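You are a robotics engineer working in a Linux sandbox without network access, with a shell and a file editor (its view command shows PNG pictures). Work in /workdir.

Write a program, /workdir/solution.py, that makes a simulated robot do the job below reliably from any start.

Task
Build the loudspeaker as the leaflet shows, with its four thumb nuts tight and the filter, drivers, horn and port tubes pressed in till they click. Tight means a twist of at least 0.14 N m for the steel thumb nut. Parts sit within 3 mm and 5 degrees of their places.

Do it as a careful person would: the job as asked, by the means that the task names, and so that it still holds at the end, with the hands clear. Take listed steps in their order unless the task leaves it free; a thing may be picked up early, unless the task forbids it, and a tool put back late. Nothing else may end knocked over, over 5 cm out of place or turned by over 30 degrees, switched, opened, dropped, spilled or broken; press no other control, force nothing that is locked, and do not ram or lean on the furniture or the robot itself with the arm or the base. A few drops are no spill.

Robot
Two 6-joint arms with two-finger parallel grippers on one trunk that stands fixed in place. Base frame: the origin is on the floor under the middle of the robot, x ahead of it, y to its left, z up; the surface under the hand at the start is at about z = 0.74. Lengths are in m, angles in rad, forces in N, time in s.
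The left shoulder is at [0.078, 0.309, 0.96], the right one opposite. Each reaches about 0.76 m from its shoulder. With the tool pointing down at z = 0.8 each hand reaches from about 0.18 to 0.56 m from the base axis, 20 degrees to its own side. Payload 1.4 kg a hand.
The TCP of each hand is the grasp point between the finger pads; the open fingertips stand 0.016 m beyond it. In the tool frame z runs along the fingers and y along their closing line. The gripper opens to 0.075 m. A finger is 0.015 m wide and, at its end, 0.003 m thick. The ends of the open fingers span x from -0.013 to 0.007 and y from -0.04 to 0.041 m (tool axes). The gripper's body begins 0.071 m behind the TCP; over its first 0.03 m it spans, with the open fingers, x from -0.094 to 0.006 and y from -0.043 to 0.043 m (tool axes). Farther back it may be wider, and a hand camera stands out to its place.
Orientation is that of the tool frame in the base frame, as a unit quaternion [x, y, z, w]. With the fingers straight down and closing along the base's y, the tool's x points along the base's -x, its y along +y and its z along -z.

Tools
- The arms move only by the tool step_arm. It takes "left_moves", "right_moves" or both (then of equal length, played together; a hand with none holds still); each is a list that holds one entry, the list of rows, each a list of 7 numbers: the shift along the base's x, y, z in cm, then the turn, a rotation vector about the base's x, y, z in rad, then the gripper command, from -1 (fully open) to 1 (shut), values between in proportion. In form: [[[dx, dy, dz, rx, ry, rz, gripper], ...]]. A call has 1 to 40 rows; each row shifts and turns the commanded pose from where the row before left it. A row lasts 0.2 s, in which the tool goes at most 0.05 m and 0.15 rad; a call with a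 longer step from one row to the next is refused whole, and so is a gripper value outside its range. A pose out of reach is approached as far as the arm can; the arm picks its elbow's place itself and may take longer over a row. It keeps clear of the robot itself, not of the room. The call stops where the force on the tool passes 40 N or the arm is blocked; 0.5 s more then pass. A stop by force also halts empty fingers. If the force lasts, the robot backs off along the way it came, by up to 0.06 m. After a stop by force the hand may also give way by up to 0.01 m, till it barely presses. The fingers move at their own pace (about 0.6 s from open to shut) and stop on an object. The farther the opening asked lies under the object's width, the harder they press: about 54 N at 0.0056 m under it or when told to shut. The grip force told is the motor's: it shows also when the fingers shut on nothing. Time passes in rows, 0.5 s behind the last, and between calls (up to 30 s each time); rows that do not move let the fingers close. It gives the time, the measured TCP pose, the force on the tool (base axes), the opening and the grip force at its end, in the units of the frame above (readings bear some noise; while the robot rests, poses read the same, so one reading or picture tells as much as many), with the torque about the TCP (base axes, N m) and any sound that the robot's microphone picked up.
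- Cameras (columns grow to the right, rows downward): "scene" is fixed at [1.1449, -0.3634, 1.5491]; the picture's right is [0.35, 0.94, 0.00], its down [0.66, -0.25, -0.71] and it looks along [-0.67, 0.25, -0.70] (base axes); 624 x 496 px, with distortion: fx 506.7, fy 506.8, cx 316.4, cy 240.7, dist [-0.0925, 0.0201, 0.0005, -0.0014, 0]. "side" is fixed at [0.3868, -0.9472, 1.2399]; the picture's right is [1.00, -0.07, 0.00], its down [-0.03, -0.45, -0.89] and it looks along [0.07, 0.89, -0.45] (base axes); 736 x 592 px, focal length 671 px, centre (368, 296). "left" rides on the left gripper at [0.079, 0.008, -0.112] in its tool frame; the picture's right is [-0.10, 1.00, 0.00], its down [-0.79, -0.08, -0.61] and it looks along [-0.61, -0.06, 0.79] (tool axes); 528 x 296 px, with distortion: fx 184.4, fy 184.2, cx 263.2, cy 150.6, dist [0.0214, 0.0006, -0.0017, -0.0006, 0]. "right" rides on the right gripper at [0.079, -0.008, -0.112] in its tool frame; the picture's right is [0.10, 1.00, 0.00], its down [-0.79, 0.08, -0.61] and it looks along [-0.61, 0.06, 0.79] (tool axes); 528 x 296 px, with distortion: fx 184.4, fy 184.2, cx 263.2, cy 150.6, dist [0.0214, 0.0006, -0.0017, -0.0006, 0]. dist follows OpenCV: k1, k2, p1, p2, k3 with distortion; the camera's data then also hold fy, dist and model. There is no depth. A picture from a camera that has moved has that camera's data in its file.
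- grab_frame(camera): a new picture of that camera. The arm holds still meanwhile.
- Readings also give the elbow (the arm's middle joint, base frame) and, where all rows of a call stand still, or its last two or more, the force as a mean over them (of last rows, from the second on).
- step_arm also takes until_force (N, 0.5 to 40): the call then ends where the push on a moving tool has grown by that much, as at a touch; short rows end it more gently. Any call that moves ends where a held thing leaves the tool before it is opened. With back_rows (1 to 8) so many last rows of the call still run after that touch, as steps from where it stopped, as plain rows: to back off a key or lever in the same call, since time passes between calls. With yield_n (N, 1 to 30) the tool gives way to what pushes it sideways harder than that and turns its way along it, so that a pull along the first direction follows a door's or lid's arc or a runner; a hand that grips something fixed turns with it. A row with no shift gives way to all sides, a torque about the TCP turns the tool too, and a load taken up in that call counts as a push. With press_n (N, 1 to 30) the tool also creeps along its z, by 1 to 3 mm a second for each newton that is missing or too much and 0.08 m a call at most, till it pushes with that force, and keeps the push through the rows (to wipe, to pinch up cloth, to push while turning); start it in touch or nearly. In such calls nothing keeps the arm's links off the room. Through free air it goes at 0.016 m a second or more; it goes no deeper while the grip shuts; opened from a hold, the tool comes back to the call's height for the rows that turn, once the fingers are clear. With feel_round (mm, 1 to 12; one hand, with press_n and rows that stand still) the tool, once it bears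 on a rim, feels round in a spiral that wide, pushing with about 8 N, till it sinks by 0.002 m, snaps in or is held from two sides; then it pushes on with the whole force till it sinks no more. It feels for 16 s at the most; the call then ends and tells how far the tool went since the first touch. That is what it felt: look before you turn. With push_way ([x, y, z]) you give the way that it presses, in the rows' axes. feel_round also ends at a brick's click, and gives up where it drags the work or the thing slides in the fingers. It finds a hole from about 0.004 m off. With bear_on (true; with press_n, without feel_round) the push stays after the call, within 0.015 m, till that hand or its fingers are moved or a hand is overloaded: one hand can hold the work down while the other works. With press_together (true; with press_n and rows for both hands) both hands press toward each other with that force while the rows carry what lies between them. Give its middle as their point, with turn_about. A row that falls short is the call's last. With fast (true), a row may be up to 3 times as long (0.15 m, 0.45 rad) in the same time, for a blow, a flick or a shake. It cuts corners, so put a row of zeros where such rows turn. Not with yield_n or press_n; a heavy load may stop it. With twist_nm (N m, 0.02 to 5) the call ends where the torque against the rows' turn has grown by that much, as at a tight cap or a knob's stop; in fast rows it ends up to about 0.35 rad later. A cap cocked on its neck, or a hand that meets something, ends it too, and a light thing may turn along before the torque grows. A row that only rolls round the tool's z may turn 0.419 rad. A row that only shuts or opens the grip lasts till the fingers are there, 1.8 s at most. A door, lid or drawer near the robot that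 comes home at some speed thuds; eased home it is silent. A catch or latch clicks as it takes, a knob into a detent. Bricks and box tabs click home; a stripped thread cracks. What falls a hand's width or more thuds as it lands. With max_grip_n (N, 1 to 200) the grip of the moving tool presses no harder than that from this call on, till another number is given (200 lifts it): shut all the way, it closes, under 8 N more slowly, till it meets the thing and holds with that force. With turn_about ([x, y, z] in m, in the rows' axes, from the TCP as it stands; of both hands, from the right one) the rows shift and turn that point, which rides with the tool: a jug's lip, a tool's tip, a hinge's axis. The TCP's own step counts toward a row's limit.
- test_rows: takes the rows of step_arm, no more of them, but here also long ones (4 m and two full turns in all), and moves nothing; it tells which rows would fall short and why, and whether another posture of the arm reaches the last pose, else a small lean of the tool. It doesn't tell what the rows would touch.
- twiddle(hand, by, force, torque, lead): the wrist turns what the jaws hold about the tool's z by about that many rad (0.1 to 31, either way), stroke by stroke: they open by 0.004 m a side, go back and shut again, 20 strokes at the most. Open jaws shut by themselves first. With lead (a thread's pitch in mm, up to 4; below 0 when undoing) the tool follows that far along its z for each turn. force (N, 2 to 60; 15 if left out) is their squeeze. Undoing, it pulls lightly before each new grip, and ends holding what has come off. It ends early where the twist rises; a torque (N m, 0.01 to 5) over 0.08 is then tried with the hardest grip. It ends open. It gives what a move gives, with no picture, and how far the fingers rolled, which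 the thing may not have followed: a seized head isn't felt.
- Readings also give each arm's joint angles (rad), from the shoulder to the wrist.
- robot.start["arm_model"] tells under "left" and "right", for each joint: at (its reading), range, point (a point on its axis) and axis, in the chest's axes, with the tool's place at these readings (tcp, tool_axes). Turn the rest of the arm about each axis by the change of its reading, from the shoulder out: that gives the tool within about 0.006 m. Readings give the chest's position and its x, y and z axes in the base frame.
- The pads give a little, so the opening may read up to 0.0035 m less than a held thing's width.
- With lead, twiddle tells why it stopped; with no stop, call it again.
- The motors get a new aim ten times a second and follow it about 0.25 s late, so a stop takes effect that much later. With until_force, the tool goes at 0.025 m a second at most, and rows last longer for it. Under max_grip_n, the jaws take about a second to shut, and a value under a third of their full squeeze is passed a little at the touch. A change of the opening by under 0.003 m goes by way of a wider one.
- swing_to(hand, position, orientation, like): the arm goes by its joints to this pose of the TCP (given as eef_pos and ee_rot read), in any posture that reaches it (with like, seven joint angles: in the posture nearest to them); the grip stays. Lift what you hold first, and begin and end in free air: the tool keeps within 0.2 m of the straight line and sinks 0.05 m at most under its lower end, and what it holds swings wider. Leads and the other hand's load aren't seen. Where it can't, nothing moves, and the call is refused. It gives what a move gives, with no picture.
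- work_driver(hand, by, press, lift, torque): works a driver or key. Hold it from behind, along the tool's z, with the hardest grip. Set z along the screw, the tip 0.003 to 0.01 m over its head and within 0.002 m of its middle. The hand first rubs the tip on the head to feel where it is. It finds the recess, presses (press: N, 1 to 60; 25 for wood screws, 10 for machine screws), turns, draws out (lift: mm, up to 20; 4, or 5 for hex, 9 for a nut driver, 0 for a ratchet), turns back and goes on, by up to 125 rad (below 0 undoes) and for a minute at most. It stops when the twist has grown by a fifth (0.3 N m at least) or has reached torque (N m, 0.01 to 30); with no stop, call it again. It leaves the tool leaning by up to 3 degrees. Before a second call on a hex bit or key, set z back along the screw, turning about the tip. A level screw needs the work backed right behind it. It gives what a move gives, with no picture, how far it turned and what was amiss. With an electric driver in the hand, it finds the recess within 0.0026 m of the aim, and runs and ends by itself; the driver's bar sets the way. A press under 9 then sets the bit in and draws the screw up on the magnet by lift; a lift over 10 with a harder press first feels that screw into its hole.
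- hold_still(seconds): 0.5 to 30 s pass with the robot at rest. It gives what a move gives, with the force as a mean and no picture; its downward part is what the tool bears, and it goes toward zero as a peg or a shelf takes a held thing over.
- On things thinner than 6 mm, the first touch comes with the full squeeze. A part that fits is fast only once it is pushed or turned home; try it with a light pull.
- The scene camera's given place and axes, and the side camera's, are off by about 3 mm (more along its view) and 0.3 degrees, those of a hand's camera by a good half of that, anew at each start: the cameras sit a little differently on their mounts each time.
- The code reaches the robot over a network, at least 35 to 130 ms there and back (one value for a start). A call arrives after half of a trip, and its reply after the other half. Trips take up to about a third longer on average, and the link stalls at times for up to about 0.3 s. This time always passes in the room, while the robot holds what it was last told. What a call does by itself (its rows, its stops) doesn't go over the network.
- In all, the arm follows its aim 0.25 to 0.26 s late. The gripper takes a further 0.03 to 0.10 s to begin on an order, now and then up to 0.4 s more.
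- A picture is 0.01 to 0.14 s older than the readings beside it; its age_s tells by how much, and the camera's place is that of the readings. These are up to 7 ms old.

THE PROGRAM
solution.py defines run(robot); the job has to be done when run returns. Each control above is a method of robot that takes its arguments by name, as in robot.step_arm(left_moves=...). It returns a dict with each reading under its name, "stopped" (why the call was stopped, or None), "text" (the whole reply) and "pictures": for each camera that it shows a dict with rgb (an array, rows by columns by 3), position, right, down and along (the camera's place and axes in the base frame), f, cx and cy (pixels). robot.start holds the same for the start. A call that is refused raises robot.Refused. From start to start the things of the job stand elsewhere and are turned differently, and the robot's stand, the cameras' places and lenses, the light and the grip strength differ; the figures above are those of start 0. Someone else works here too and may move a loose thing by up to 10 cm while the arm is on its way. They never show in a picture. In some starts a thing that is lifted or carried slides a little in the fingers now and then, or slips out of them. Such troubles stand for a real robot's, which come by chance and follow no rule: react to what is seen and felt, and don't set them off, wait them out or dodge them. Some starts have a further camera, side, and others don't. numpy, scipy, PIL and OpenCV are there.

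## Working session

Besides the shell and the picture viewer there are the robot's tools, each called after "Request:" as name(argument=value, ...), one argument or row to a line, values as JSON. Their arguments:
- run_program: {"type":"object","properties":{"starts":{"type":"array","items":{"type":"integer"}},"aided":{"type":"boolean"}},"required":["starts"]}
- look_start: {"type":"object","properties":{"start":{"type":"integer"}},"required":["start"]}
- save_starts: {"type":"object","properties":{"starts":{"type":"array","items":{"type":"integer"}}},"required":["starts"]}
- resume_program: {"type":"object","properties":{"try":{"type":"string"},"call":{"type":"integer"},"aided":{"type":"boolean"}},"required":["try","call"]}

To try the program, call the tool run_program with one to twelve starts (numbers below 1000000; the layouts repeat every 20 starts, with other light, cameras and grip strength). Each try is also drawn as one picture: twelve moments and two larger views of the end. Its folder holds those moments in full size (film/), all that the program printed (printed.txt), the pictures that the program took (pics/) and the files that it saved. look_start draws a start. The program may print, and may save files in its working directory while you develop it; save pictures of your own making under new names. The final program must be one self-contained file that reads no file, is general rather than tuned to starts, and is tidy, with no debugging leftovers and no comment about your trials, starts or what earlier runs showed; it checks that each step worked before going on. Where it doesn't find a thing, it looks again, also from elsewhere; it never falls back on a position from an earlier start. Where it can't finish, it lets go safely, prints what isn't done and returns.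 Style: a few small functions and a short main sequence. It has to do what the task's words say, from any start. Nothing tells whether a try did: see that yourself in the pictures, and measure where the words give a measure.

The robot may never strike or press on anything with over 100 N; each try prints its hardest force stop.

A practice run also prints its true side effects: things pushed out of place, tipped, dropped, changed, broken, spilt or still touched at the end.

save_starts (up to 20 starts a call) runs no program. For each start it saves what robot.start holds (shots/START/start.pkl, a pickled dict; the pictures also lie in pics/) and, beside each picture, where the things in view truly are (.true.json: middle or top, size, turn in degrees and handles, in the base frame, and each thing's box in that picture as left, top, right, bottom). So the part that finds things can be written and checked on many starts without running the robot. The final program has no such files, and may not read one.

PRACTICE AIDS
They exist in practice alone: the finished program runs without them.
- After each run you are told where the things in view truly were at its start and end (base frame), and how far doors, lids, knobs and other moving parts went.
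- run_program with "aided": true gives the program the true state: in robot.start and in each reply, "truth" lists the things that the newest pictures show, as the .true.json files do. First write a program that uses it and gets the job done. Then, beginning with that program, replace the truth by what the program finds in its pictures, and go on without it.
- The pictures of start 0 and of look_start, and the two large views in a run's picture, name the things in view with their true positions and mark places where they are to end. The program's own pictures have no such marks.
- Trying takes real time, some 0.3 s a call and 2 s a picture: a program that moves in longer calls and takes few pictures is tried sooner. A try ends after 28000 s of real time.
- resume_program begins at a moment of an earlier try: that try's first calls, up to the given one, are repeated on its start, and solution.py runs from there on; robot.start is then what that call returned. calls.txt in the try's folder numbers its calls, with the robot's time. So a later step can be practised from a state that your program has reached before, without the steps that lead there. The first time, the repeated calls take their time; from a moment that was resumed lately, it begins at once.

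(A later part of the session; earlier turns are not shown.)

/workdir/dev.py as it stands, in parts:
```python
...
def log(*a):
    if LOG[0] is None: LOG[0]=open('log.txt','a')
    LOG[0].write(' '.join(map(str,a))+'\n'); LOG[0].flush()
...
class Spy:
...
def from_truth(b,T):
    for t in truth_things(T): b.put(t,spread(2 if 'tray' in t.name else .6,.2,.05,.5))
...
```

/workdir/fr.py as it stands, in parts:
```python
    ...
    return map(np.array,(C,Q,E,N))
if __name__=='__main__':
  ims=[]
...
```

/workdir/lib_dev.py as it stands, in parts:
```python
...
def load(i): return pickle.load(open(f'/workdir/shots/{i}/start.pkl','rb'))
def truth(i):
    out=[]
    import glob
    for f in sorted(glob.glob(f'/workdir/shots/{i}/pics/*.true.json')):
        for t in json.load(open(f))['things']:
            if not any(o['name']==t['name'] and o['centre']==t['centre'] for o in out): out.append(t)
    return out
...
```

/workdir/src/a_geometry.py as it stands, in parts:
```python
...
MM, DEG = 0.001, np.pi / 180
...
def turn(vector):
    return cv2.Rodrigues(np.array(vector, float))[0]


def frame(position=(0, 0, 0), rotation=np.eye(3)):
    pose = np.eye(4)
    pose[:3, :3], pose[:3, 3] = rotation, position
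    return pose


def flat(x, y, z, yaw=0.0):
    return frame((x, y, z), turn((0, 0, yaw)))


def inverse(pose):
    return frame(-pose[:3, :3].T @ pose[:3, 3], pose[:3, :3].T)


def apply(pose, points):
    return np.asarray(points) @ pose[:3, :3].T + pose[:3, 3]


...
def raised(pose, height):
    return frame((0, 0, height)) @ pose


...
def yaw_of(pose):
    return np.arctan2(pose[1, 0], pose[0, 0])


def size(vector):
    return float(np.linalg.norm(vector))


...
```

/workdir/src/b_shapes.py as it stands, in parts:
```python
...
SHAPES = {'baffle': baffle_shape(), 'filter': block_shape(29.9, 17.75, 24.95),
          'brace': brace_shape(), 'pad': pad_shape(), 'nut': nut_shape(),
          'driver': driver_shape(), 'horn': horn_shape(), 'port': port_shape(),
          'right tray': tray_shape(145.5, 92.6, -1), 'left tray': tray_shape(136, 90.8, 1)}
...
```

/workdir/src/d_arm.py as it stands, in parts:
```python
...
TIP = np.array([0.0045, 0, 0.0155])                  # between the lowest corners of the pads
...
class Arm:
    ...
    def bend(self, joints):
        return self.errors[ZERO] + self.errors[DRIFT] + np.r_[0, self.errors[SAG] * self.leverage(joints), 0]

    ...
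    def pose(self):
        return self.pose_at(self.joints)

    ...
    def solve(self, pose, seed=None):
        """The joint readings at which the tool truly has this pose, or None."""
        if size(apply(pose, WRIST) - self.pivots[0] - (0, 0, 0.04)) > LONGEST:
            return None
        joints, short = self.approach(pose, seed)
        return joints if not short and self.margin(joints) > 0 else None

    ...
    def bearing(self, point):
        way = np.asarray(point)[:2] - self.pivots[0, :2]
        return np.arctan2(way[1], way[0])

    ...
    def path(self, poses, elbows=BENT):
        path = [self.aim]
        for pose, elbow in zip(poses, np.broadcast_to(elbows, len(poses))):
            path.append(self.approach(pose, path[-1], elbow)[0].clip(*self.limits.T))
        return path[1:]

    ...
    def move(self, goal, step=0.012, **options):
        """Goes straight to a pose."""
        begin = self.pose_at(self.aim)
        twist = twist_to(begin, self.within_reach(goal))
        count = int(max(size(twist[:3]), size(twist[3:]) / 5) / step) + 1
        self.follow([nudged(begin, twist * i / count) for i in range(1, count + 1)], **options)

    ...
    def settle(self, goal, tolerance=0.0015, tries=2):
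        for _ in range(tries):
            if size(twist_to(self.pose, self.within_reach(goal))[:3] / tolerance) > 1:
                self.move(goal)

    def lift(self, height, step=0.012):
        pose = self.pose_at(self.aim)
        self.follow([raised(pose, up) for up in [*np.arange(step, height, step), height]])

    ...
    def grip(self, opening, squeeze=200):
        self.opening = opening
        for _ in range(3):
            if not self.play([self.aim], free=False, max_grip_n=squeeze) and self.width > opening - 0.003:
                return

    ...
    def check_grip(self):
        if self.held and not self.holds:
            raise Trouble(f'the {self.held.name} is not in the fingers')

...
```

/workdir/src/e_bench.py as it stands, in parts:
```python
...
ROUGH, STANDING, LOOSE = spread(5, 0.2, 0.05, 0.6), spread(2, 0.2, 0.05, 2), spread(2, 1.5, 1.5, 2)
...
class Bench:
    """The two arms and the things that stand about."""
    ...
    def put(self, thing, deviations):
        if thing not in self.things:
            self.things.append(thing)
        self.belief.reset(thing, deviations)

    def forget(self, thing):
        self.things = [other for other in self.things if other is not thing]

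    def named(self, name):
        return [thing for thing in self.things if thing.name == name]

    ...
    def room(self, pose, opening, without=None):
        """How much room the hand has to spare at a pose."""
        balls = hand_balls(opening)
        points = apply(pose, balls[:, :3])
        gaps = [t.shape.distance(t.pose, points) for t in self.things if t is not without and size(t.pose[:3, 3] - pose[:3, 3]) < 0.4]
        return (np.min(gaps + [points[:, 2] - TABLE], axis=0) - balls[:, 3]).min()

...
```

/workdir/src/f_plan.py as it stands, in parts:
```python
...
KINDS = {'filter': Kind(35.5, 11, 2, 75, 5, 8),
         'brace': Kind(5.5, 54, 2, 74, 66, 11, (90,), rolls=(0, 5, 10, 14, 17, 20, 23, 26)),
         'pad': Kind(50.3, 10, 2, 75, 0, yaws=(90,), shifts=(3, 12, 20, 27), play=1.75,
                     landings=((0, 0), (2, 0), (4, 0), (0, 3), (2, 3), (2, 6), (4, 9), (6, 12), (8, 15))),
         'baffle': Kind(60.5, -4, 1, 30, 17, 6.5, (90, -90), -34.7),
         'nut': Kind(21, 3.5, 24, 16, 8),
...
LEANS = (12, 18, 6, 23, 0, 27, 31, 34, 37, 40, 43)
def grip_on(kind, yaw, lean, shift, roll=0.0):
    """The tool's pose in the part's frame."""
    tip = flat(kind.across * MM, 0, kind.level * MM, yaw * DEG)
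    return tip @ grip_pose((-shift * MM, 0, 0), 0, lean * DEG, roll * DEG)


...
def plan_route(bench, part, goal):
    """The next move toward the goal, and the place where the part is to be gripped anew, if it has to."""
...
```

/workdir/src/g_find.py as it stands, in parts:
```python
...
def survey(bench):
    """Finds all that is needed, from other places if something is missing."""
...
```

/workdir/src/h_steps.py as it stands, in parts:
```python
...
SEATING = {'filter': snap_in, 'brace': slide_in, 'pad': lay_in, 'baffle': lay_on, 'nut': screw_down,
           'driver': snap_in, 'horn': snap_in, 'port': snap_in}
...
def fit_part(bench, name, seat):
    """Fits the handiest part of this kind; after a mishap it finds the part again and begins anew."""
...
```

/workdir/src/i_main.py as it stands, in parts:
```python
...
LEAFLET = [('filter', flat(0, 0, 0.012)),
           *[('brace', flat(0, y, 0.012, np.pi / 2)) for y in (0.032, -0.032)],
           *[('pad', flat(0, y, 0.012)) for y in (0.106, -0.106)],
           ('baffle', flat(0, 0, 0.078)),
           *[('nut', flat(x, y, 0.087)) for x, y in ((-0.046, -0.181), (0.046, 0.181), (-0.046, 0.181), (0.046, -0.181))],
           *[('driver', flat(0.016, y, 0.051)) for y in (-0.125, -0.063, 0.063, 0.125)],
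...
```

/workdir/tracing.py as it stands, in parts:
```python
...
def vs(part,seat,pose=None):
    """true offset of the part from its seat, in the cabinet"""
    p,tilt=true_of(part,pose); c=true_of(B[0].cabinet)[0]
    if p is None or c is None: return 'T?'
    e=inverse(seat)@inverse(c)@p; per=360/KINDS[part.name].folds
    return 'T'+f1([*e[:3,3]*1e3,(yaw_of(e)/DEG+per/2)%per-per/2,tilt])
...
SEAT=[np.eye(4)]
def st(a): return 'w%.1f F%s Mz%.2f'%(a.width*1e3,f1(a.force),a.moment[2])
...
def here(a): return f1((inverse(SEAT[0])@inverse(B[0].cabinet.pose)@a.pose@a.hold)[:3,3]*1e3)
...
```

View /workdir/v/a.png

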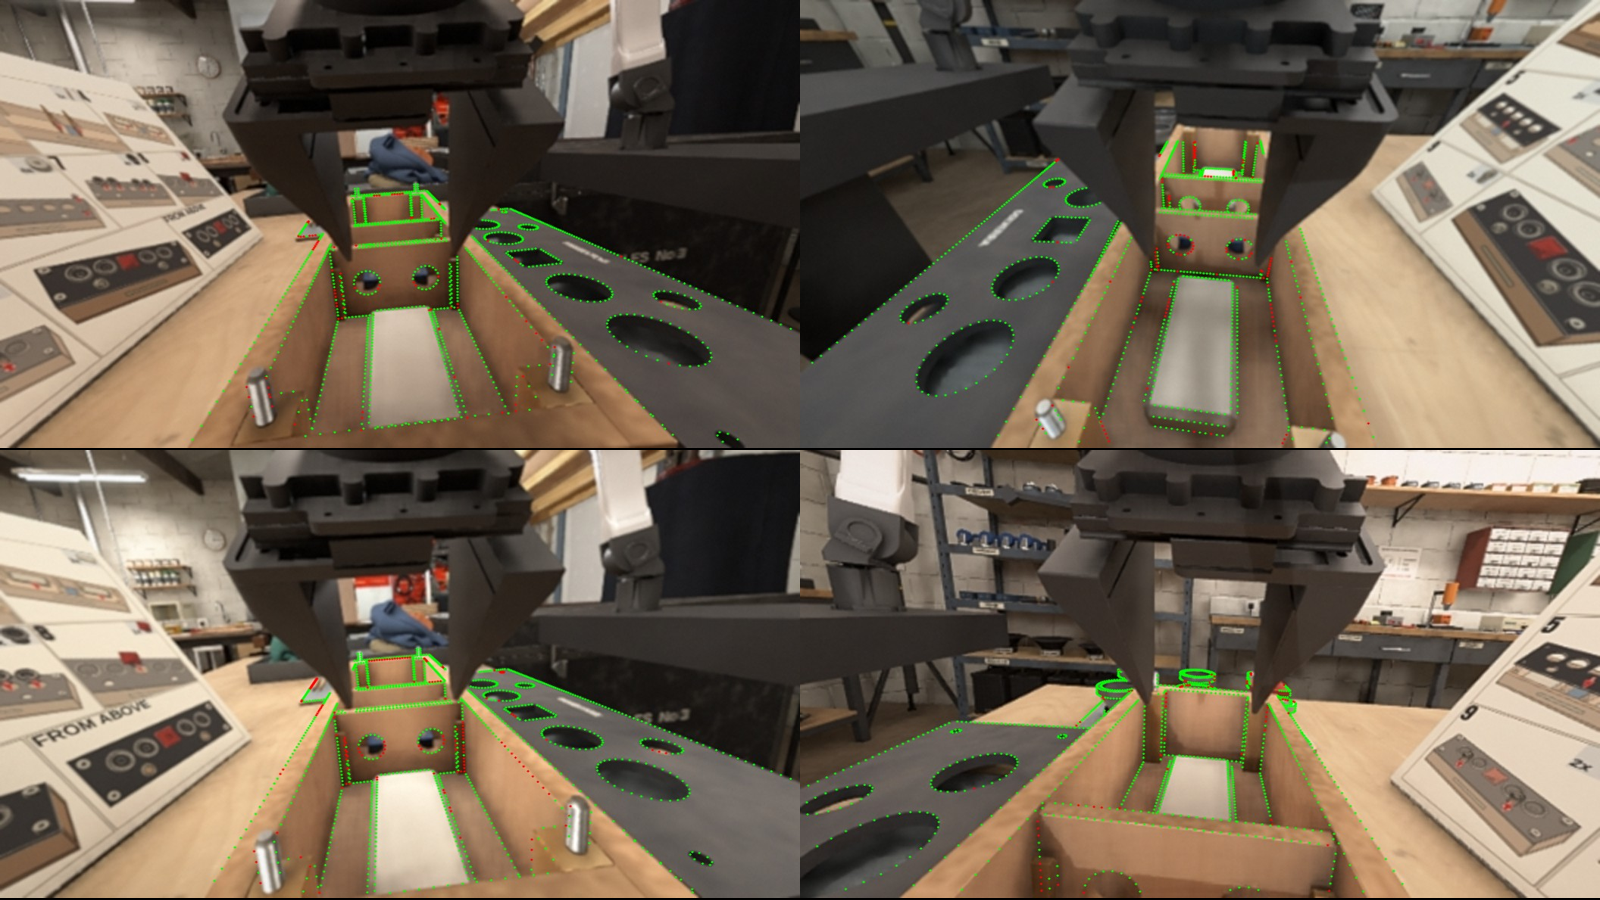

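```bash
cd /workdir && cat src/c_vision.py
```

```text
# ---------------------------------------------------------------- matching shapes to pictures

CELL = 0.0025   # of the grid on which things are sought


class View:
    """A picture with its lens and the camera's pose."""

    def __init__(self, picture):
        self.image = picture['rgb'].astype(np.float32)
        self.focal = np.array([picture['f'], picture.get('fy', picture['f'])])
        self.centre = np.array([picture['cx'], picture['cy']]) - 0.4
        self.dist = np.array(picture.get('dist', np.zeros(5)), float)
        axes = np.array([picture['right'], picture['down'], picture['along']]).T
        self.pose = frame(picture['position'], Rotation.from_matrix(axes).as_matrix())
        self.clear = np.zeros(self.image.shape[:2], np.uint8)
        self.clear[3:-3, 3:-3] = 1
        self.match, self.good = {}, False

    def project(self, points, pose=None):
        local = apply(inverse(self.pose if pose is None else pose), points)
        x, y = ((local[..., i] / np.maximum(local[..., 2], 1e-3)).clip(-2, 2) for i in (0, 1))
        k1, k2, p1, p2, _ = self.dist
        r = x * x + y * y
        gain = 1 + k1 * r + k2 * r * r
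        bent = [x * gain + 2 * p1 * x * y + p2 * (r + 2 * x * x), y * gain + p1 * (r + 2 * y * y) + 2 * p2 * x * y]
        return np.where(local[..., 2:] > 0.01, np.stack(bent, -1) * self.focal + self.centre, -9)

    def index(self, pixels):
        height, width = self.clear.shape
        return (pixels[..., 1] + 0.5).clip(0, height - 1).astype(int), (pixels[..., 0] + 0.5).clip(0, width - 1).astype(int)

    def is_clear(self, pixels):
        return self.clear[self.index(pixels)] > 0

    def cover(self, pixels):
        corners = pixels.round().astype(np.int32)
        cv2.fillPoly(self.clear, [corners], 0)
        cv2.polylines(self.clear, [corners], True, 0, 4)

    def sample(self, pixels):
        return cv2.remap(self.image, pixels.astype(np.float32), None, cv2.INTER_CUBIC, borderMode=cv2.BORDER_REPLICATE)

    @cached_property
    def edges(self):
        """For eight directions, how much each pixel looks like an edge across that way."""
        image = cv2.GaussianBlur(self.image, (0, 0), 0.7)
        gx, gy = (cv2.Sobel(image, cv2.CV_32F, i, 1 - i) / 8 for i in (1, 0))
        level = (image.mean(2) + 40) ** 2
        xx, xy, yy = ((a * b).sum(2) / level for a, b in ((gx, gx), (gx, gy), (gy, gy)))
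        angle, power = np.arctan2(2 * xy, xx - yy) / 2, xx + yy
        power = power / (power + 0.04 ** 2 + cv2.GaussianBlur(power, (0, 0), 2)) * self.clear
        maps = [cv2.GaussianBlur(power * np.cos(angle - np.float32(k * np.pi / 8)) ** 8, (0, 0), 1.4) for k in range(8)]
        return np.array([m - cv2.blur(m, (21, 21)) for m in maps]) * self.clear


class Thing:
    def __init__(self, name, pose, shape=None):
        self.name, self.pose, self.shape = name, pose, shape or SHAPES[name]
        self.fast, self.turns, self.likeness, self.worth = False, 0, 0, 0

    def shift(self, twist):
        self.pose = nudged(self.pose, twist)


class Marks:
    """The marks of some things that a view can see; the others only hide."""

    def __init__(self, view, things, others=()):
        eye = view.pose[:3, 3]
        marks = [t.shape.outline(apply(inverse(t.pose), eye)) for t in things]
        owner = np.repeat(np.arange(len(things)), [len(m) for m in marks])
        points = np.vstack([apply(t.pose, m[:, :3]) for t, m in zip(things, marks)])
        tangents = np.vstack([m[:, 3:6] @ t.pose[:3, :3].T for t, m in zip(things, marks)])
        pixels = view.project(points)
        seen = np.flatnonzero(view.is_clear(pixels))
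        for thing in [*things, *others]:
            seen = seen[~thing.shape.hides(thing.pose, eye, points[seen])]
        marks = np.vstack(marks)[seen]
        self.owner, self.local, self.kind = owner[seen], marks[:, :3], marks[:, 6]
        self.points, self.pixels = points[seen], pixels[seen]
        along = view.project(self.points + tangents[seen]) - self.pixels
        length = np.linalg.norm(along, axis=1) + 1e-9
        self.along = along / length[:, None]
        self.normal = self.along[:, ::-1] * (1, -1)
        self.weight = marks[:, 7] * np.minimum(length / 3, 1)
        self.trust = np.zeros(len(seen))

    def search(self, view, reach):
        """The three strongest edges across each mark: their offsets in pixels and how clear they are."""
        steps = np.arange(-reach - 2.5, reach + 2.51, 0.5)
        across = self.pixels[:, None] + steps[:, None] * self.normal[:, None]
        colour = sum(view.sample(across + k * self.along[:, None]) for k in (-1, 0, 1)) / 3
        grey = colour.mean(2)
        edge = np.linalg.norm(colour[:, 5:-3] - colour[:, 3:-5], axis=2)
        line = (np.minimum(grey[:, 8:], grey[:, :-8]) * 0.2 + (grey[:, 8:] + grey[:, :-8]) * 0.4 - grey[:, 4:-4]).clip(0)
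        strength = np.where(self.kind[:, None] == EDGE, edge, line) / (grey[:, 4:-4] + 40)
        left, mid, right = strength[:, :-2], strength[:, 1:-1], strength[:, 2:]
        peak = mid * ((mid > left) & (mid >= right) & view.is_clear(across[:, 5:-5]))
        offset = steps[5:-5] + (0.25 * (right - left) / np.maximum(2 * mid - left - right, 1e-6)).clip(-1, 1)
        best = np.argsort(-peak, axis=1)[:, :3]
        peak = np.take_along_axis(peak, best, 1)
        return np.take_along_axis(offset, best, 1), peak ** 2 / (peak ** 2 + 0.08 ** 2) * (peak / (peak[:, :1] + 1e-6)) ** 0.5

    def match(self, owner=None):
        """The share of the marks that lie on an edge, and how many there are."""
        weight = self.weight if owner is None else self.weight * (self.owner == owner)
        return float(weight @ self.trust / (weight.sum() + 1e-9)), float(weight.sum())


def fit(view, things, doubt, reaches=(6, 2.5), others=(), prior=None):
    """Moves the camera and the things till their marks lie on the picture's edges.

    doubt is the covariance of their twists about the prior poses. The marks come back with the new one."""
    bodies = [view, *things]
    prior, stiff = prior or [b.pose for b in bodies], np.linalg.inv(doubt)
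    for reach in reaches:
        marks = Marks(view, things, others)
        marks.doubt = doubt
        if not len(marks.owner):
            break
        offsets, clarity = marks.search(view, reach)
        rows = np.arange(len(marks.owner))[:, None]
        for sigma in np.geomspace(reach * 0.6, max(reach * 0.15, 0.45), 6):
            poses = np.array([t.pose for t in things])[marks.owner]
            arms = np.einsum('nij,nj->ni', poses[:, :3, :3], marks.local)
            points = arms + poses[:, :3, 3]
            errors = offsets - ((view.project(points) - marks.pixels) * marks.normal).sum(1)[:, None]
            odds = clarity * np.exp(-0.5 * (errors / sigma) ** 2)
            marks.trust = odds.sum(1) / (odds.sum(1) + 0.1)
            error = (odds * errors).sum(1) / (odds.sum(1) + 1e-9)
            local = apply(inverse(view.pose), points)
            n = marks.normal * view.focal / local[:, 2:]
            pull = np.c_[n, -(n * local[:, :2]).sum(1) / local[:, 2]] @ view.pose[:3, :3].T
            slope = np.zeros((len(points), len(stiff)))
            slope[:, :6] = -np.c_[pull, np.cross(points - view.pose[:3, 3], pull)]
            slope[rows, 6 + 6 * marks.owner[:, None] + np.arange(6)] = np.c_[pull, np.cross(arms, pull)]
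            weight = marks.trust * marks.weight / (sigma + 0.4) ** 2
            info = slope.T * weight @ slope + stiff
            home = np.concatenate([twist_to(b.pose, p) for b, p in zip(bodies, prior)])
            step = np.linalg.solve(info, slope.T @ (weight * error) + stiff @ home)
            for body, twist in zip(bodies, step.reshape(-1, 6)):
                body.pose = nudged(body.pose, twist)
        marks.doubt = np.linalg.inv(info)
    marks.moved = np.concatenate([twist_to(p, b.pose) for b, p in zip(bodies, prior)])
    return marks


def direction(vectors):
    """Which of eight directions, the sign aside."""
    return (np.arctan2(vectors[..., 1], vectors[..., 0]) * 8 / np.pi).round().astype(int) % 8


def best_step(view, marks, pixels_after, ranges):
    """Of a grid of steps in three directions, the one that lays the marks best on the picture's edges."""
    pick = slice(None, None, len(marks.owner) // 300 + 1)
    flow = np.array([(pixels_after(step) - marks.pixels)[pick] for step in np.eye(3) * 0.005], np.float32) / 0.005
    grid = np.stack(np.meshgrid(*ranges), -1).reshape(-1, 3).astype(np.float32)
    pixels = marks.pixels[pick].astype(np.float32) + np.tensordot(grid, flow, 1)
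    return grid[(view.edges[(direction(marks.normal[pick]), *view.index(pixels))] @ marks.weight[pick]).argmax()].astype(float)


def best_aim(view, things, span, pivot):
    """The camera's pose, turned about the pivot by up to span, at which the things' edges match best."""
    def turned(step):
        return frame(pivot) @ frame(rotation=turn(view.pose[:3, :3] @ step)) @ frame(-pivot) @ view.pose

    marks, fine = Marks(view, things), np.arange(-span, span, 0.008)
    return turned(best_step(view, marks, lambda step: view.project(marks.points, turned(step)), (fine, fine, fine[::2])))


def best_stand(view, things):
    """The camera's pose, shifted level by up to 3 cm, at which the things' edges match best."""
    marks, shifts = Marks(view, things), np.arange(-30, 31, 1.5) * MM
    return frame(best_step(view, marks, lambda step: view.project(marks.points - step), (shifts, shifts, [0]))) @ view.pose


def best_place(view, thing, others):
    """The pose close by at which a thing's edges match best."""
    def slid(step):
        return thing.pose @ flat(step[0], step[1], 0, step[2])

    marks, shifts = Marks(view, [thing], others), np.arange(-16, 17) * MM
    return slid(best_step(view, marks, lambda step: view.project(apply(slid(step), marks.local)), (shifts, shifts, np.arange(-6, 7, 2) * DEG)))


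def plane_maps(views, cells):
    """For eight directions, how much each cell of a plane looks like an edge that way in the views."""
    total, count = np.zeros((8, *cells.shape[:2]), np.float32), 0.4
    for view in views:
        pixels = view.project(cells).astype(np.float32)
        dx, dy = np.gradient(pixels, axis=(0, 1))
        weight = view.is_clear(pixels) * np.abs(dx[..., 0] * dy[..., 1] - dx[..., 1] * dy[..., 0]).clip(0, 3)
        for k in range(8):
            along = dx * np.float32(np.cos(k * np.pi / 8)) + dy * np.float32(np.sin(k * np.pi / 8))
            total[k] += weight * view.edges[((direction(along) + 4) % 8, *view.index(pixels))]
        count = count + weight
    return total / count


def candidates(views, shape, folds, ground, half):
    """The poses on a rectangle of ground, the best first, at which the views show the outline of a shape's top."""
    top = shape.marks[(shape.marks[:, 2] > shape.marks[:, 2].max() - 0.005) & (shape.marks[:, 5] == 0)]
    top = top[::len(top) // 90 + 1]
    height, radius = top[:, 2].mean(), np.linalg.norm(top[:, :2], axis=1).max()
    border, (rows, columns) = int(radius / CELL) + 2, (2 * np.array(half) / CELL).astype(int)
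    i, j = np.mgrid[-border:rows + border, -border:columns + border]
    maps = plane_maps(views, apply(ground, np.dstack([(i - rows / 2) * CELL, (j - columns / 2) * CELL, 0 * i + height])))
    best, best_yaw = np.zeros((rows, columns), np.float32), np.zeros((rows, columns))
    for yaw in np.arange(-np.pi / folds, np.pi / folds, 1.5 * CELL / radius):
        spin, score = turn((0, 0, yaw)).T, np.zeros_like(best)
        for (i, j, _), way in zip((top[:, :3] @ spin / CELL).round().astype(int) + border, direction(top[:, 3:6] @ spin)):
            score += maps[way, i:i + rows, j:j + columns]
        best_yaw[score > best] = yaw
        best = np.maximum(best, score)
    peaks = np.argwhere((best == cv2.dilate(best, np.ones((7, 7)))) & (best > 0))
    return [(best[i, j] / len(top), ground @ flat((i - rows / 2) * CELL, (j - columns / 2) * CELL, 0, best_yaw[i, j]))
            for i, j in sorted(peaks, key=lambda cell: -best[tuple(cell)])]


def likeness(views, thing, others):
    """Slides a thing over its ground till it fits the views that show it best; how well it then matches them."""
    doubt = np.diag(np.r_[spread(0.7, 0.7, 0.15, 0.15), spread(3, 0.05, 0.02, 3)] ** 2)
    views = sorted(views, key=lambda view: Marks(view, [thing], others).weight.sum())[-3:]
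    matches, weights = np.array([fit(copy(view), [thing], doubt, (3.5, 2), others).match() for view in views]).T
    return matches @ weights / (weights.sum() + 5)


class Belief:
    """The joint covariance of the arms' errors and the things' poses; a Kalman filter."""

    def __init__(self):
        self.cov, self.slots = np.zeros((0, 0)), {}

    def reset(self, member, deviations):
        if member not in self.slots:
            self.slots[member] = len(self.cov) + np.arange(len(deviations))
            self.cov = block_diag(self.cov, np.diag(deviations))
        self.fade(self.slots[member], 0, deviations)

    def fade(self, slots, keep, deviations):
        self.cov[slots] *= keep
        self.cov[:, slots] *= keep
        self.cov[slots, slots] += deviations ** 2

    def loosen(self, member, deviations):
        self.fade(self.slots[member], 1, deviations)

    def link(self, arm, camera_link, things):
        """How the twists of a camera and of some things follow from the whole state."""
        link = np.zeros((6 + 6 * len(things), len(self.cov)))
        link[:6, self.slots[arm]] = camera_link
        for i, thing in enumerate(things, 1):
            if thing in self.slots:
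                link[6 * i + np.arange(6), self.slots[thing]] = 1
        return link

    def learn(self, cov, link, doubt, marks):
        gain = np.linalg.solve(doubt, link @ cov).T
        cov = cov - gain @ (doubt - marks.doubt) @ gain.T
        self.cov = (cov + cov.T) / 2
        step = gain @ marks.moved
        for member, slots in self.slots.items():
            member.shift(step[slots])
```

```bash
cd /workdir && cat > padplan.py <<'EOF'
import sys
from dev import *
from lib_dev import load,truth
class R:
    def __init__(s,k): s.start=load(k)
def bench(k):
    b=Bench(R(k)); from_truth(b,truth(k)); c=b.named('cabinet')[0]; b.cabinet.pose=c.pose; b.forget(c); b.put(b.cabinet,ROUGH); b.stand=raised(b.named('baffle')[0].pose,-.016)
    for n,s in LEAFLET[:3]: b.forget(b.named(n)[0]); b.cabinet.shape.fitted.append((SHAPES[n],s))
    return b
def desc(b,p,goal):
    tool=goal@p.spin@p.grip; a=p.arm
    return '%s w%.2f lean%d sh%d tilt%.0f z%.0f elbow%.2f room %s'%(a.side[0],p.worth,round(np.degrees(np.arccos(min(1,-p.grip[2,2])))),round(abs(apply(p.grip,TIP)[1])*1e3),np.degrees(np.arccos(min(1,p.spin[2,2]))),p.spin[2,3]*1e3,a.solve(tool)[2]+a.bend(a.solve(tool))[2],[round(b.room(tool,(50.3+2*x)*MM,b.pad)*1e3,1) for x in(1.75,3,5)])
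if __name__=='__main__':
  for k in map(int,sys.argv[1:]):
    b=bench(k); out=[]
    for n,seat in LEAFLET[3:5]:
        goal=b.cabinet.pose@seat; b.pad=part=b.named('pad')[0]
        plan,spot=plan_route(b,part,goal)
        if spot is not None: part.pose=spot; plan,spot=plan_route(b,part,goal)
        out.append(desc(b,plan,goal)); b.forget(part)
    print(k,(b.cabinet.pose[:2,3]*1e3).round(),round(yaw_of(b.cabinet.pose)/DEG),' | '.join(out).replace('np.float64',''),flush=True)
EOF
ls shots | tr '\n' ' '; (python3 padplan.py 0 1 2 3 4 5 6 7 8 9 > f1.txt 2>&1 &) ; time python3 padplan.py 10 11 12 13 14 15 16 17 18 19 > f2.txt 2>&1; sleep 8; cat f1.txt f2.txt
```

```text
0 1 10 11 12 13 14 15 16 17 18 19 2 3 4 5 6 7 8 9 0 [557. -80.] -4 r w0.26 lean40 sh20 tilt0 z3 elbow0.73 room [(1.8), (0.5), (-1.5)] | r w0.84 lean12 sh3 tilt0 z0 elbow0.95 room [(5.9), (4.9), (3.5)]
1 [545. -83.] 0 r w0.55 lean40 sh20 tilt0 z3 elbow0.86 room [(1.8), (0.5), (-1.5)] | r w0.83 lean12 sh3 tilt0 z0 elbow1.00 room [(5.9), (4.9), (3.5)]
2 [543. -75.] -4 r w0.58 lean40 sh20 tilt0 z3 elbow0.89 room [(1.8), (0.5), (-1.5)] | r w0.84 lean12 sh3 tilt0 z0 elbow1.08 room [(5.9), (4.9), (3.5)]
3 [544. -78.] -3 l w0.62 lean40 sh3 tilt0 z3 elbow0.84 room [(1.8), (0.5), (-1.5)] | r w0.84 lean12 sh3 tilt0 z0 elbow1.06 room [(5.9), (4.9), (3.5)]
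4 [559. -70.] 5 l w0.80 lean31 sh12 tilt0 z0 elbow0.91 room [(2.0), (0.9), (-0.5)] | r w0.71 lean23 sh3 tilt2 z1 elbow0.87 room [(2.4), (1.1), (-0.9)]
5 [543. -70.] -3 l w0.66 lean37 sh3 tilt0 z0 elbow0.84 room [(1.7), (0.5), (-1.5)] | r w0.84 lean12 sh3 tilt0 z0 elbow1.05 room [(5.9), (4.9), (3.5)]
6 [553. -68.] -1 l w0.63 lean37 sh12 tilt0 z0 elbow0.85 room [(1.7), (0.5), (-1.4)] | r w0.84 lean12 sh3 tilt0 z0 elbow0.90 room [(5.9), (4.9), (3.5)]
7 [541. -73.] 0 r w0.55 lean40 sh20 tilt0 z3 elbow0.87 room [(1.8), (0.5), (-1.5)] | r w0.84 lean12 sh3 tilt0 z0 elbow1.02 room [(5.9), (4.9), (3.5)]
8 [542. -73.] 0 l w0.79 lean31 sh12 tilt0 z0 elbow0.89 room [(2.0), (0.9), (-0.5)] | r w0.84 lean12 sh3 tilt0 z0 elbow1.01 room [(5.9), (4.9), (3.5)]
9 [550. -80.] 0 l w0.66 lean37 sh3 tilt0 z0 elbow0.86 room [(1.7), (0.5), (-1.5)] | r w0.83 lean12 sh3 tilt0 z0 elbow0.94 room [(5.9), (4.9), (3.5)]
10 [562. -83.] 8 l w0.84 lean31 sh3 tilt0 z0 elbow0.89 room [(2.0), (0.9), (-0.5)] | r w0.57 lean6 sh12 tilt4 z2 elbow0.84 room [(2.2), (1.8), (-0.2)]
11 [554. -75.] -5 r w0.33 lean40 sh20 tilt0 z3 elbow0.76 room [(1.8), (0.5), (-1.5)] | r w0.84 lean12 sh3 tilt0 z0 elbow0.99 room [(5.9), (4.9), (3.5)]
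12 [547. -82.] 3 l w0.83 lean31 sh3 tilt0 z0 elbow0.88 room [(2.0), (0.9), (-0.5)] | r w0.83 lean12 sh3 tilt0 z0 elbow0.91 room [(5.9), (4.9), (3.5)]
13 [536. -74.] -2 l w0.76 lean31 sh20 tilt0 z0 elbow0.90 room [(2.0), (0.9), (-0.5)] | r w0.84 lean12 sh3 tilt0 z0 elbow1.10 room [(5.9), (4.9), (3.5)]
14 [546. -76.] -5 r w0.58 lean40 sh20 tilt0 z3 elbow0.86 room [(1.8), (0.5), (-1.5)] | r w0.84 lean12 sh3 tilt0 z0 elbow1.07 room [(5.9), (4.9), (3.5)]
15 [556. -77.] 7 l w0.83 lean31 sh3 tilt0 z0 elbow0.95 room [(2.0), (0.9), (-0.5)] | r w0.72 lean6 sh3 tilt4 z2 elbow0.88 room [(2.2), (1.8), (-0.2)]
16 [550. -82.] 1 l w0.70 lean34 sh12 tilt0 z0 elbow0.87 room [(1.8), (0.5), (-1.5)] | r w0.83 lean12 sh3 tilt0 z0 elbow0.92 room [(5.9), (4.9), (3.5)]
17 [553. -76.] -2 l w0.51 lean40 sh12 tilt0 z3 elbow0.81 room [(1.8), (0.5), (-1.5)] | r w0.84 lean12 sh3 tilt0 z0 elbow0.94 room [(5.9), (4.9), (3.5)]
18 [559. -83.] -7 r w0.30 lean40 sh20 tilt0 z3 elbow0.75 room [(1.8), (0.5), (-1.5)] | r w0.85 lean12 sh3 tilt0 z0 elbow1.00 room [(5.9), (4.9), (3.5)]
19 [563. -69.] -5 l w0.24 lean34 sh20 tilt6 z14 elbow0.80 room [(1.7), (0.8), (-1.2)] | r w0.83 lean18 sh3 tilt0 z0 elbow0.97 room [(5.1), (3.9), (2.2)]
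real	1m9.742s
user	1m9.097s
sys	0m0.112s
```

```bash
cd /workdir && cat > padplan2.py <<'EOF'
from padplan import *
kind=KINDS['pad']
for k,i in [(10,4),(15,4),(4,4),(19,3),(18,3),(0,3),(11,3),(17,3)]:
    b=bench(k); goal=b.cabinet.pose@LEAFLET[i][1]; part=b.named('pad')[0]; print('layout',k,'pad',i)
    for tilt,drop in ((0,0),(0,2),(0,4),(0,6),(2,0),(2,3),(4,0),(4,4)):
        out=[]
        for arm in b.arms:
            best=(0,)
            for lean in (-12,-6)+LEANS+(46,):
              for shift in (-20,-10,3,12,20,27,35):
                for spin in (0,np.pi):
                    landing=frame((0,0,(drop+.45*kind.width*tilt*DEG)*MM),turn((0,-tilt*DEG,0)))
                    tool=goal@landing@flat(0,0,0,spin)@grip_on(kind,90,lean,shift)
                    if np.cos(yaw_of(goal)+spin+np.pi/2-arm.bearing(goal[:3,3]))<-.5: continue
                    j=arm.solve(tool)
                    if j is None: continue
                    e=j[2]+arm.bend(j)[2]
                    if e>best[0]:
                        r=b.room(tool,53.8*MM,part)*1e3
                        if r>1: best=(round(e,2),lean,shift,round(r,1))
            out.append(arm.side[0]+str(tuple(float(x) for x in best)))
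        print('  ',tilt,drop,*out,flush=True)
EOF
time python3 padplan2.py; grep -h "SET pad\|TAKE pad" runs/019_start79/log.txt runs/019_start78/log.txt runs/019_start80/log.txt | head -20
```

```text
layout 10 pad 4
   0 0 l(0.0,) r(0.0,)
   0 2 l(0.0,) r(0.0,)
   0 4 l(0.0,) r(0.0,)
   0 6 l(0.0,) r(0.0,)
   2 0 l(0.0,) r(0.73, 27.0, -20.0, 1.2)
   2 3 l(0.0,) r(0.73, 27.0, -20.0, 2.5)
   4 0 l(0.0,) r(0.85, 12.0, 35.0, 1.2)
   4 4 l(0.0,) r(0.85, 23.0, -10.0, 1.4)
layout 15 pad 4
   0 0 l(0.0,) r(0.72, 34.0, -20.0, 1.8)
   0 2 l(0.0,) r(0.72, 31.0, -20.0, 3.1)
   0 4 l(0.0,) r(0.71, 34.0, -20.0, 3.1)
   0 6 l(0.0,) r(0.71, 31.0, -20.0, 5.0)
   2 0 l(0.0,) r(0.85, 27.0, -20.0, 1.2)
   2 3 l(0.0,) r(0.85, 31.0, -20.0, 1.7)
   4 0 l(0.0,) r(0.94, 12.0, 27.0, 1.2)
   4 4 l(0.0,) r(0.94, 23.0, 12.0, 1.4)
layout 4 pad 4
   0 0 l(0.0,) r(0.78, 40.0, -20.0, 1.1)
   0 2 l(0.0,) r(0.78, 40.0, -20.0, 1.4)
   0 4 l(0.0,) r(0.78, 37.0, -20.0, 2.0)
   0 6 l(0.0,) r(0.77, 43.0, -20.0, 1.8)
   2 0 l(0.0,) r(0.88, 27.0, -10.0, 1.2)
   2 3 l(0.0,) r(0.88, 31.0, -10.0, 1.7)
   4 0 l(0.0,) r(0.95, 12.0, 35.0, 1.2)
   4 4 l(0.0,) r(0.97, 23.0, 35.0, 1.4)
layout 19 pad 3
   0 0 l(0.0,) r(0.0,)
   0 2 l(0.0,) r(0.0,)
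   0 4 l(0.0,) r(0.0,)
   0 6 l(0.0,) r(0.69, 43.0, 20.0, 1.5)
   2 0 l(0.0,) r(0.0,)
   2 3 l(0.0,) r(0.0,)
   4 0 l(0.0,) r(0.0,)
   4 4 l(0.0,) r(0.0,)
layout 18 pad 3
   0 0 l(0.0,) r(0.62, 37.0, 20.0, 1.7)
   0 2 l(0.0,) r(0.75, 40.0, 20.0, 1.4)
   0 4 l(0.0,) r(0.74, 40.0, 20.0, 1.8)
   0 6 l(0.0,) r(0.84, 43.0, 20.0, 1.5)
   2 0 l(0.0,) r(0.0,)
   2 3 l(0.0,) r(0.0,)
   4 0 l(0.0,) r(0.0,)
   4 4 l(0.0,) r(0.0,)
layout 0 pad 3
   0 0 l(0.0,) r(0.0,)
   0 2 l(0.0,) r(0.73, 40.0, 20.0, 1.4)
   0 4 l(0.63, 46.0, -20.0, 1.1) r(0.73, 40.0, 20.0, 1.8)
   0 6 l(0.63, 46.0, -20.0, 1.1) r(0.82, 43.0, 20.0, 1.5)
   2 0 l(0.0,) r(0.0,)
   2 3 l(0.0,) r(0.0,)
   4 0 l(0.0,) r(0.0,)
   4 4 l(0.0,) r(0.0,)
layout 11 pad 3
   0 0 l(0.0,) r(0.65, 37.0, 20.0, 1.7)
   0 2 l(0.0,) r(0.76, 40.0, 20.0, 1.4)
   0 4 l(0.0,) r(0.76, 40.0, 20.0, 1.8)
   0 6 l(0.0,) r(0.85, 43.0, 20.0, 1.5)
   2 0 l(0.0,) r(0.0,)
   2 3 l(0.0,) r(0.0,)
   4 0 l(0.0,) r(0.0,)
   4 4 l(0.63, 23.0, 35.0, 1.4) r(0.0,)
layout 17 pad 3
   0 0 l(0.76, 37.0, 12.0, 1.7) r(0.63, 37.0, 20.0, 1.7)
   0 2 l(0.81, 40.0, 12.0, 1.4) r(0.74, 40.0, 20.0, 1.4)
   0 4 l(0.81, 40.0, 12.0, 1.8) r(0.74, 40.0, 20.0, 1.8)
   0 6 l(0.81, 40.0, 12.0, 1.9) r(0.82, 43.0, 20.0, 1.5)
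   2 0 l(0.72, 27.0, 27.0, 1.2) r(0.0,)
   2 3 l(0.78, 31.0, 20.0, 1.7) r(0.0,)
   4 0 l(0.0,) r(0.0,)
   4 4 l(0.79, 23.0, 35.0, 1.4) r(0.0,)
#130 t=213 TAKE pad right worth 0.87 lean 12 drop 0 [478.7 -367.6 748.2]
#142 t=239 TAKE pad right worth 0.89 lean 12 drop 0 [458.9 -419.7 747.6]
#158 t=278 TAKE pad left worth 0.44 lean 31 drop 11 [373.6 -60.3 773.1]
#182 t=318 SET pad seen [2.3 -0.3 -0.3 -0.2] T[2.7 0.6 0.0 -1.0 0.0] 
#182 t=318 TAKE pad right worth 0.84 lean 12 drop 0 [554.3 -367.1 748.0]
#204 t=357 SET pad seen [-0.1 -0.0 -0.1 -0.3] T[-0.7 -0.5 0.0 -1.0 0.0] 
#134 t=205 TAKE pad right worth 0.88 lean 12 drop 0 [485.4 -366.7 748.3]
#148 t=242 TAKE pad right worth 0.27 lean 40 drop 3 [380.3 0.0 773.2]
#164 t=268 SET pad seen [-0.6 2.5 -0.1 -0.5] T[-1.0 0.7 0.0 0.0 0.0] 
#170 t=289 TAKE pad right worth 0.83 lean 18 drop 0 [560.9 -366.6 748.1]
#189 t=324 SET pad seen [-1.1 0.3 -0.1 -0.5] T[0.0 -0.8 0.0 0.0 0.0] 
#143 t=227 TAKE pad right worth 0.87 lean 12 drop 0 [490.0 -369.9 748.2]
#158 t=265 TAKE pad right worth 0.26 lean 34 drop 14 [403.7 -1.2 773.1]
#174 t=290 SET pad seen [-0.4 2.3 -0.2 -0.1] T[-0.5 1.2 0.0 0.0 0.0] 
#174 t=290 TAKE pad right worth 0.83 lean 18 drop 0 [565.9 -370.8 747.9]
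#192 t=325 SET pad seen [-1.3 -0.6 -0.3 -0.6] T[-1.5 -1.4 0.0 -1.0 0.0] 
real	0m28.417s
user	0m28.333s
sys	0m0.064s
```

```bash
cd /workdir && cat > exp.py <<'EOF'
"""pad release experiment"""
from tracing import *
_lay=dev.lay_in
def cycles(b,arm,seat):
    part=arm.held; on=inverse(b.cabinet.pose)@seat; rel=inverse(SEAT[0])@on
    tilt=np.arccos(min(1,rel[2,2])); drop=rel[2,3]-.45*.0503*tilt
    log('EXP',arm.side,'tilt %.0f drop %.0f'%(tilt/DEG,drop*1e3))
    for c in range(6):
        seat=b.cabinet.pose@on
        ok=_lay(b,arm,seat); v=c%3
        T=lambda:vs(part,SEAT[0],arm.pose@hold)
        hold=arm.hold; tool=arm.pose; o=['EXP v%d'%v,int(ok),'held',here(arm),T()]
        if c==5 or drop>.007 and c: return True
        arm.held=None
        play=1.75
        if v==2: play=max([1.75]+[p for p in(2.5,3.2,4,5) if b.room(arm.pose,(50.3+2*p)*MM)>.0012])
        arm.grip((50.3+2*play)*MM); o+=['open%.1f'%play,here(arm),T()]
        if v: 
            arm.lift(.004,.001); o+=['up4',here(arm),T()]
            arm.lift(.01,.002); o+=['up14',here(arm),T()]
            arm.lift(.02)
        else: arm.lift(.036)
        o+=['up',here(arm),T()]
        log(*o)
        if drop>.007:
            part.pose=tool@hold; b.put(part,LOOSE); arm.held=None; raise Done()
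        arm.move(raised(tool,.014)); arm.settle(raised(tool,.014),(.001,.001,.004)); arm.move(tool,.004); o=['EXP  down',here(arm),T()]
        arm.grip(0); o+=['shut',here(arm),T(),st(arm)]; log(*o)
        if c==0: on=raised(on,-drop)
        now=arm.pose@hold; arm.held=part
        arm.hold=arm.grasped=inverse(arm.pose)@raised(now,(b.cabinet.pose@on)[2,3]-now[2,3])
        arm.check_grip(); arm.lift(.006,.003)
class Done(Exception): pass
dev.SEATING['pad']=cycles
dev.sits=(lambda s:lambda b,p,seat,a:s(b,p,seat,a) if p.name!='pad' else size((inverse(b.cabinet.pose@seat)@p.pose)[:2,3])<.02)(dev.sits)
def run(robot):
    try:
        b=Bench(Spy(robot)); dev.survey(b)
        for step in LEAFLET[:5]:
            try: dev.fit_part(b,*step)
            except Done:
                for a in b.arms: a.lift(.05)
                p=min(b.named('pad'),key=lambda t:size(t.pose[:3,3]-(b.cabinet.pose@step[1])[:3,3])); b.forget(p); b.cabinet.shape.fitted.append((p.shape,step[1]))
    except Exception: log('CRASH',traceback.format_exc()); print('CRASH',traceback.format_exc()[-300:])
EOF
cat > solution.py <<'EOF'
import sys; sys.path.insert(0,'/workdir')
from exp import run
EOF
python3 -c "import solution"
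```

```text
(no output)
```

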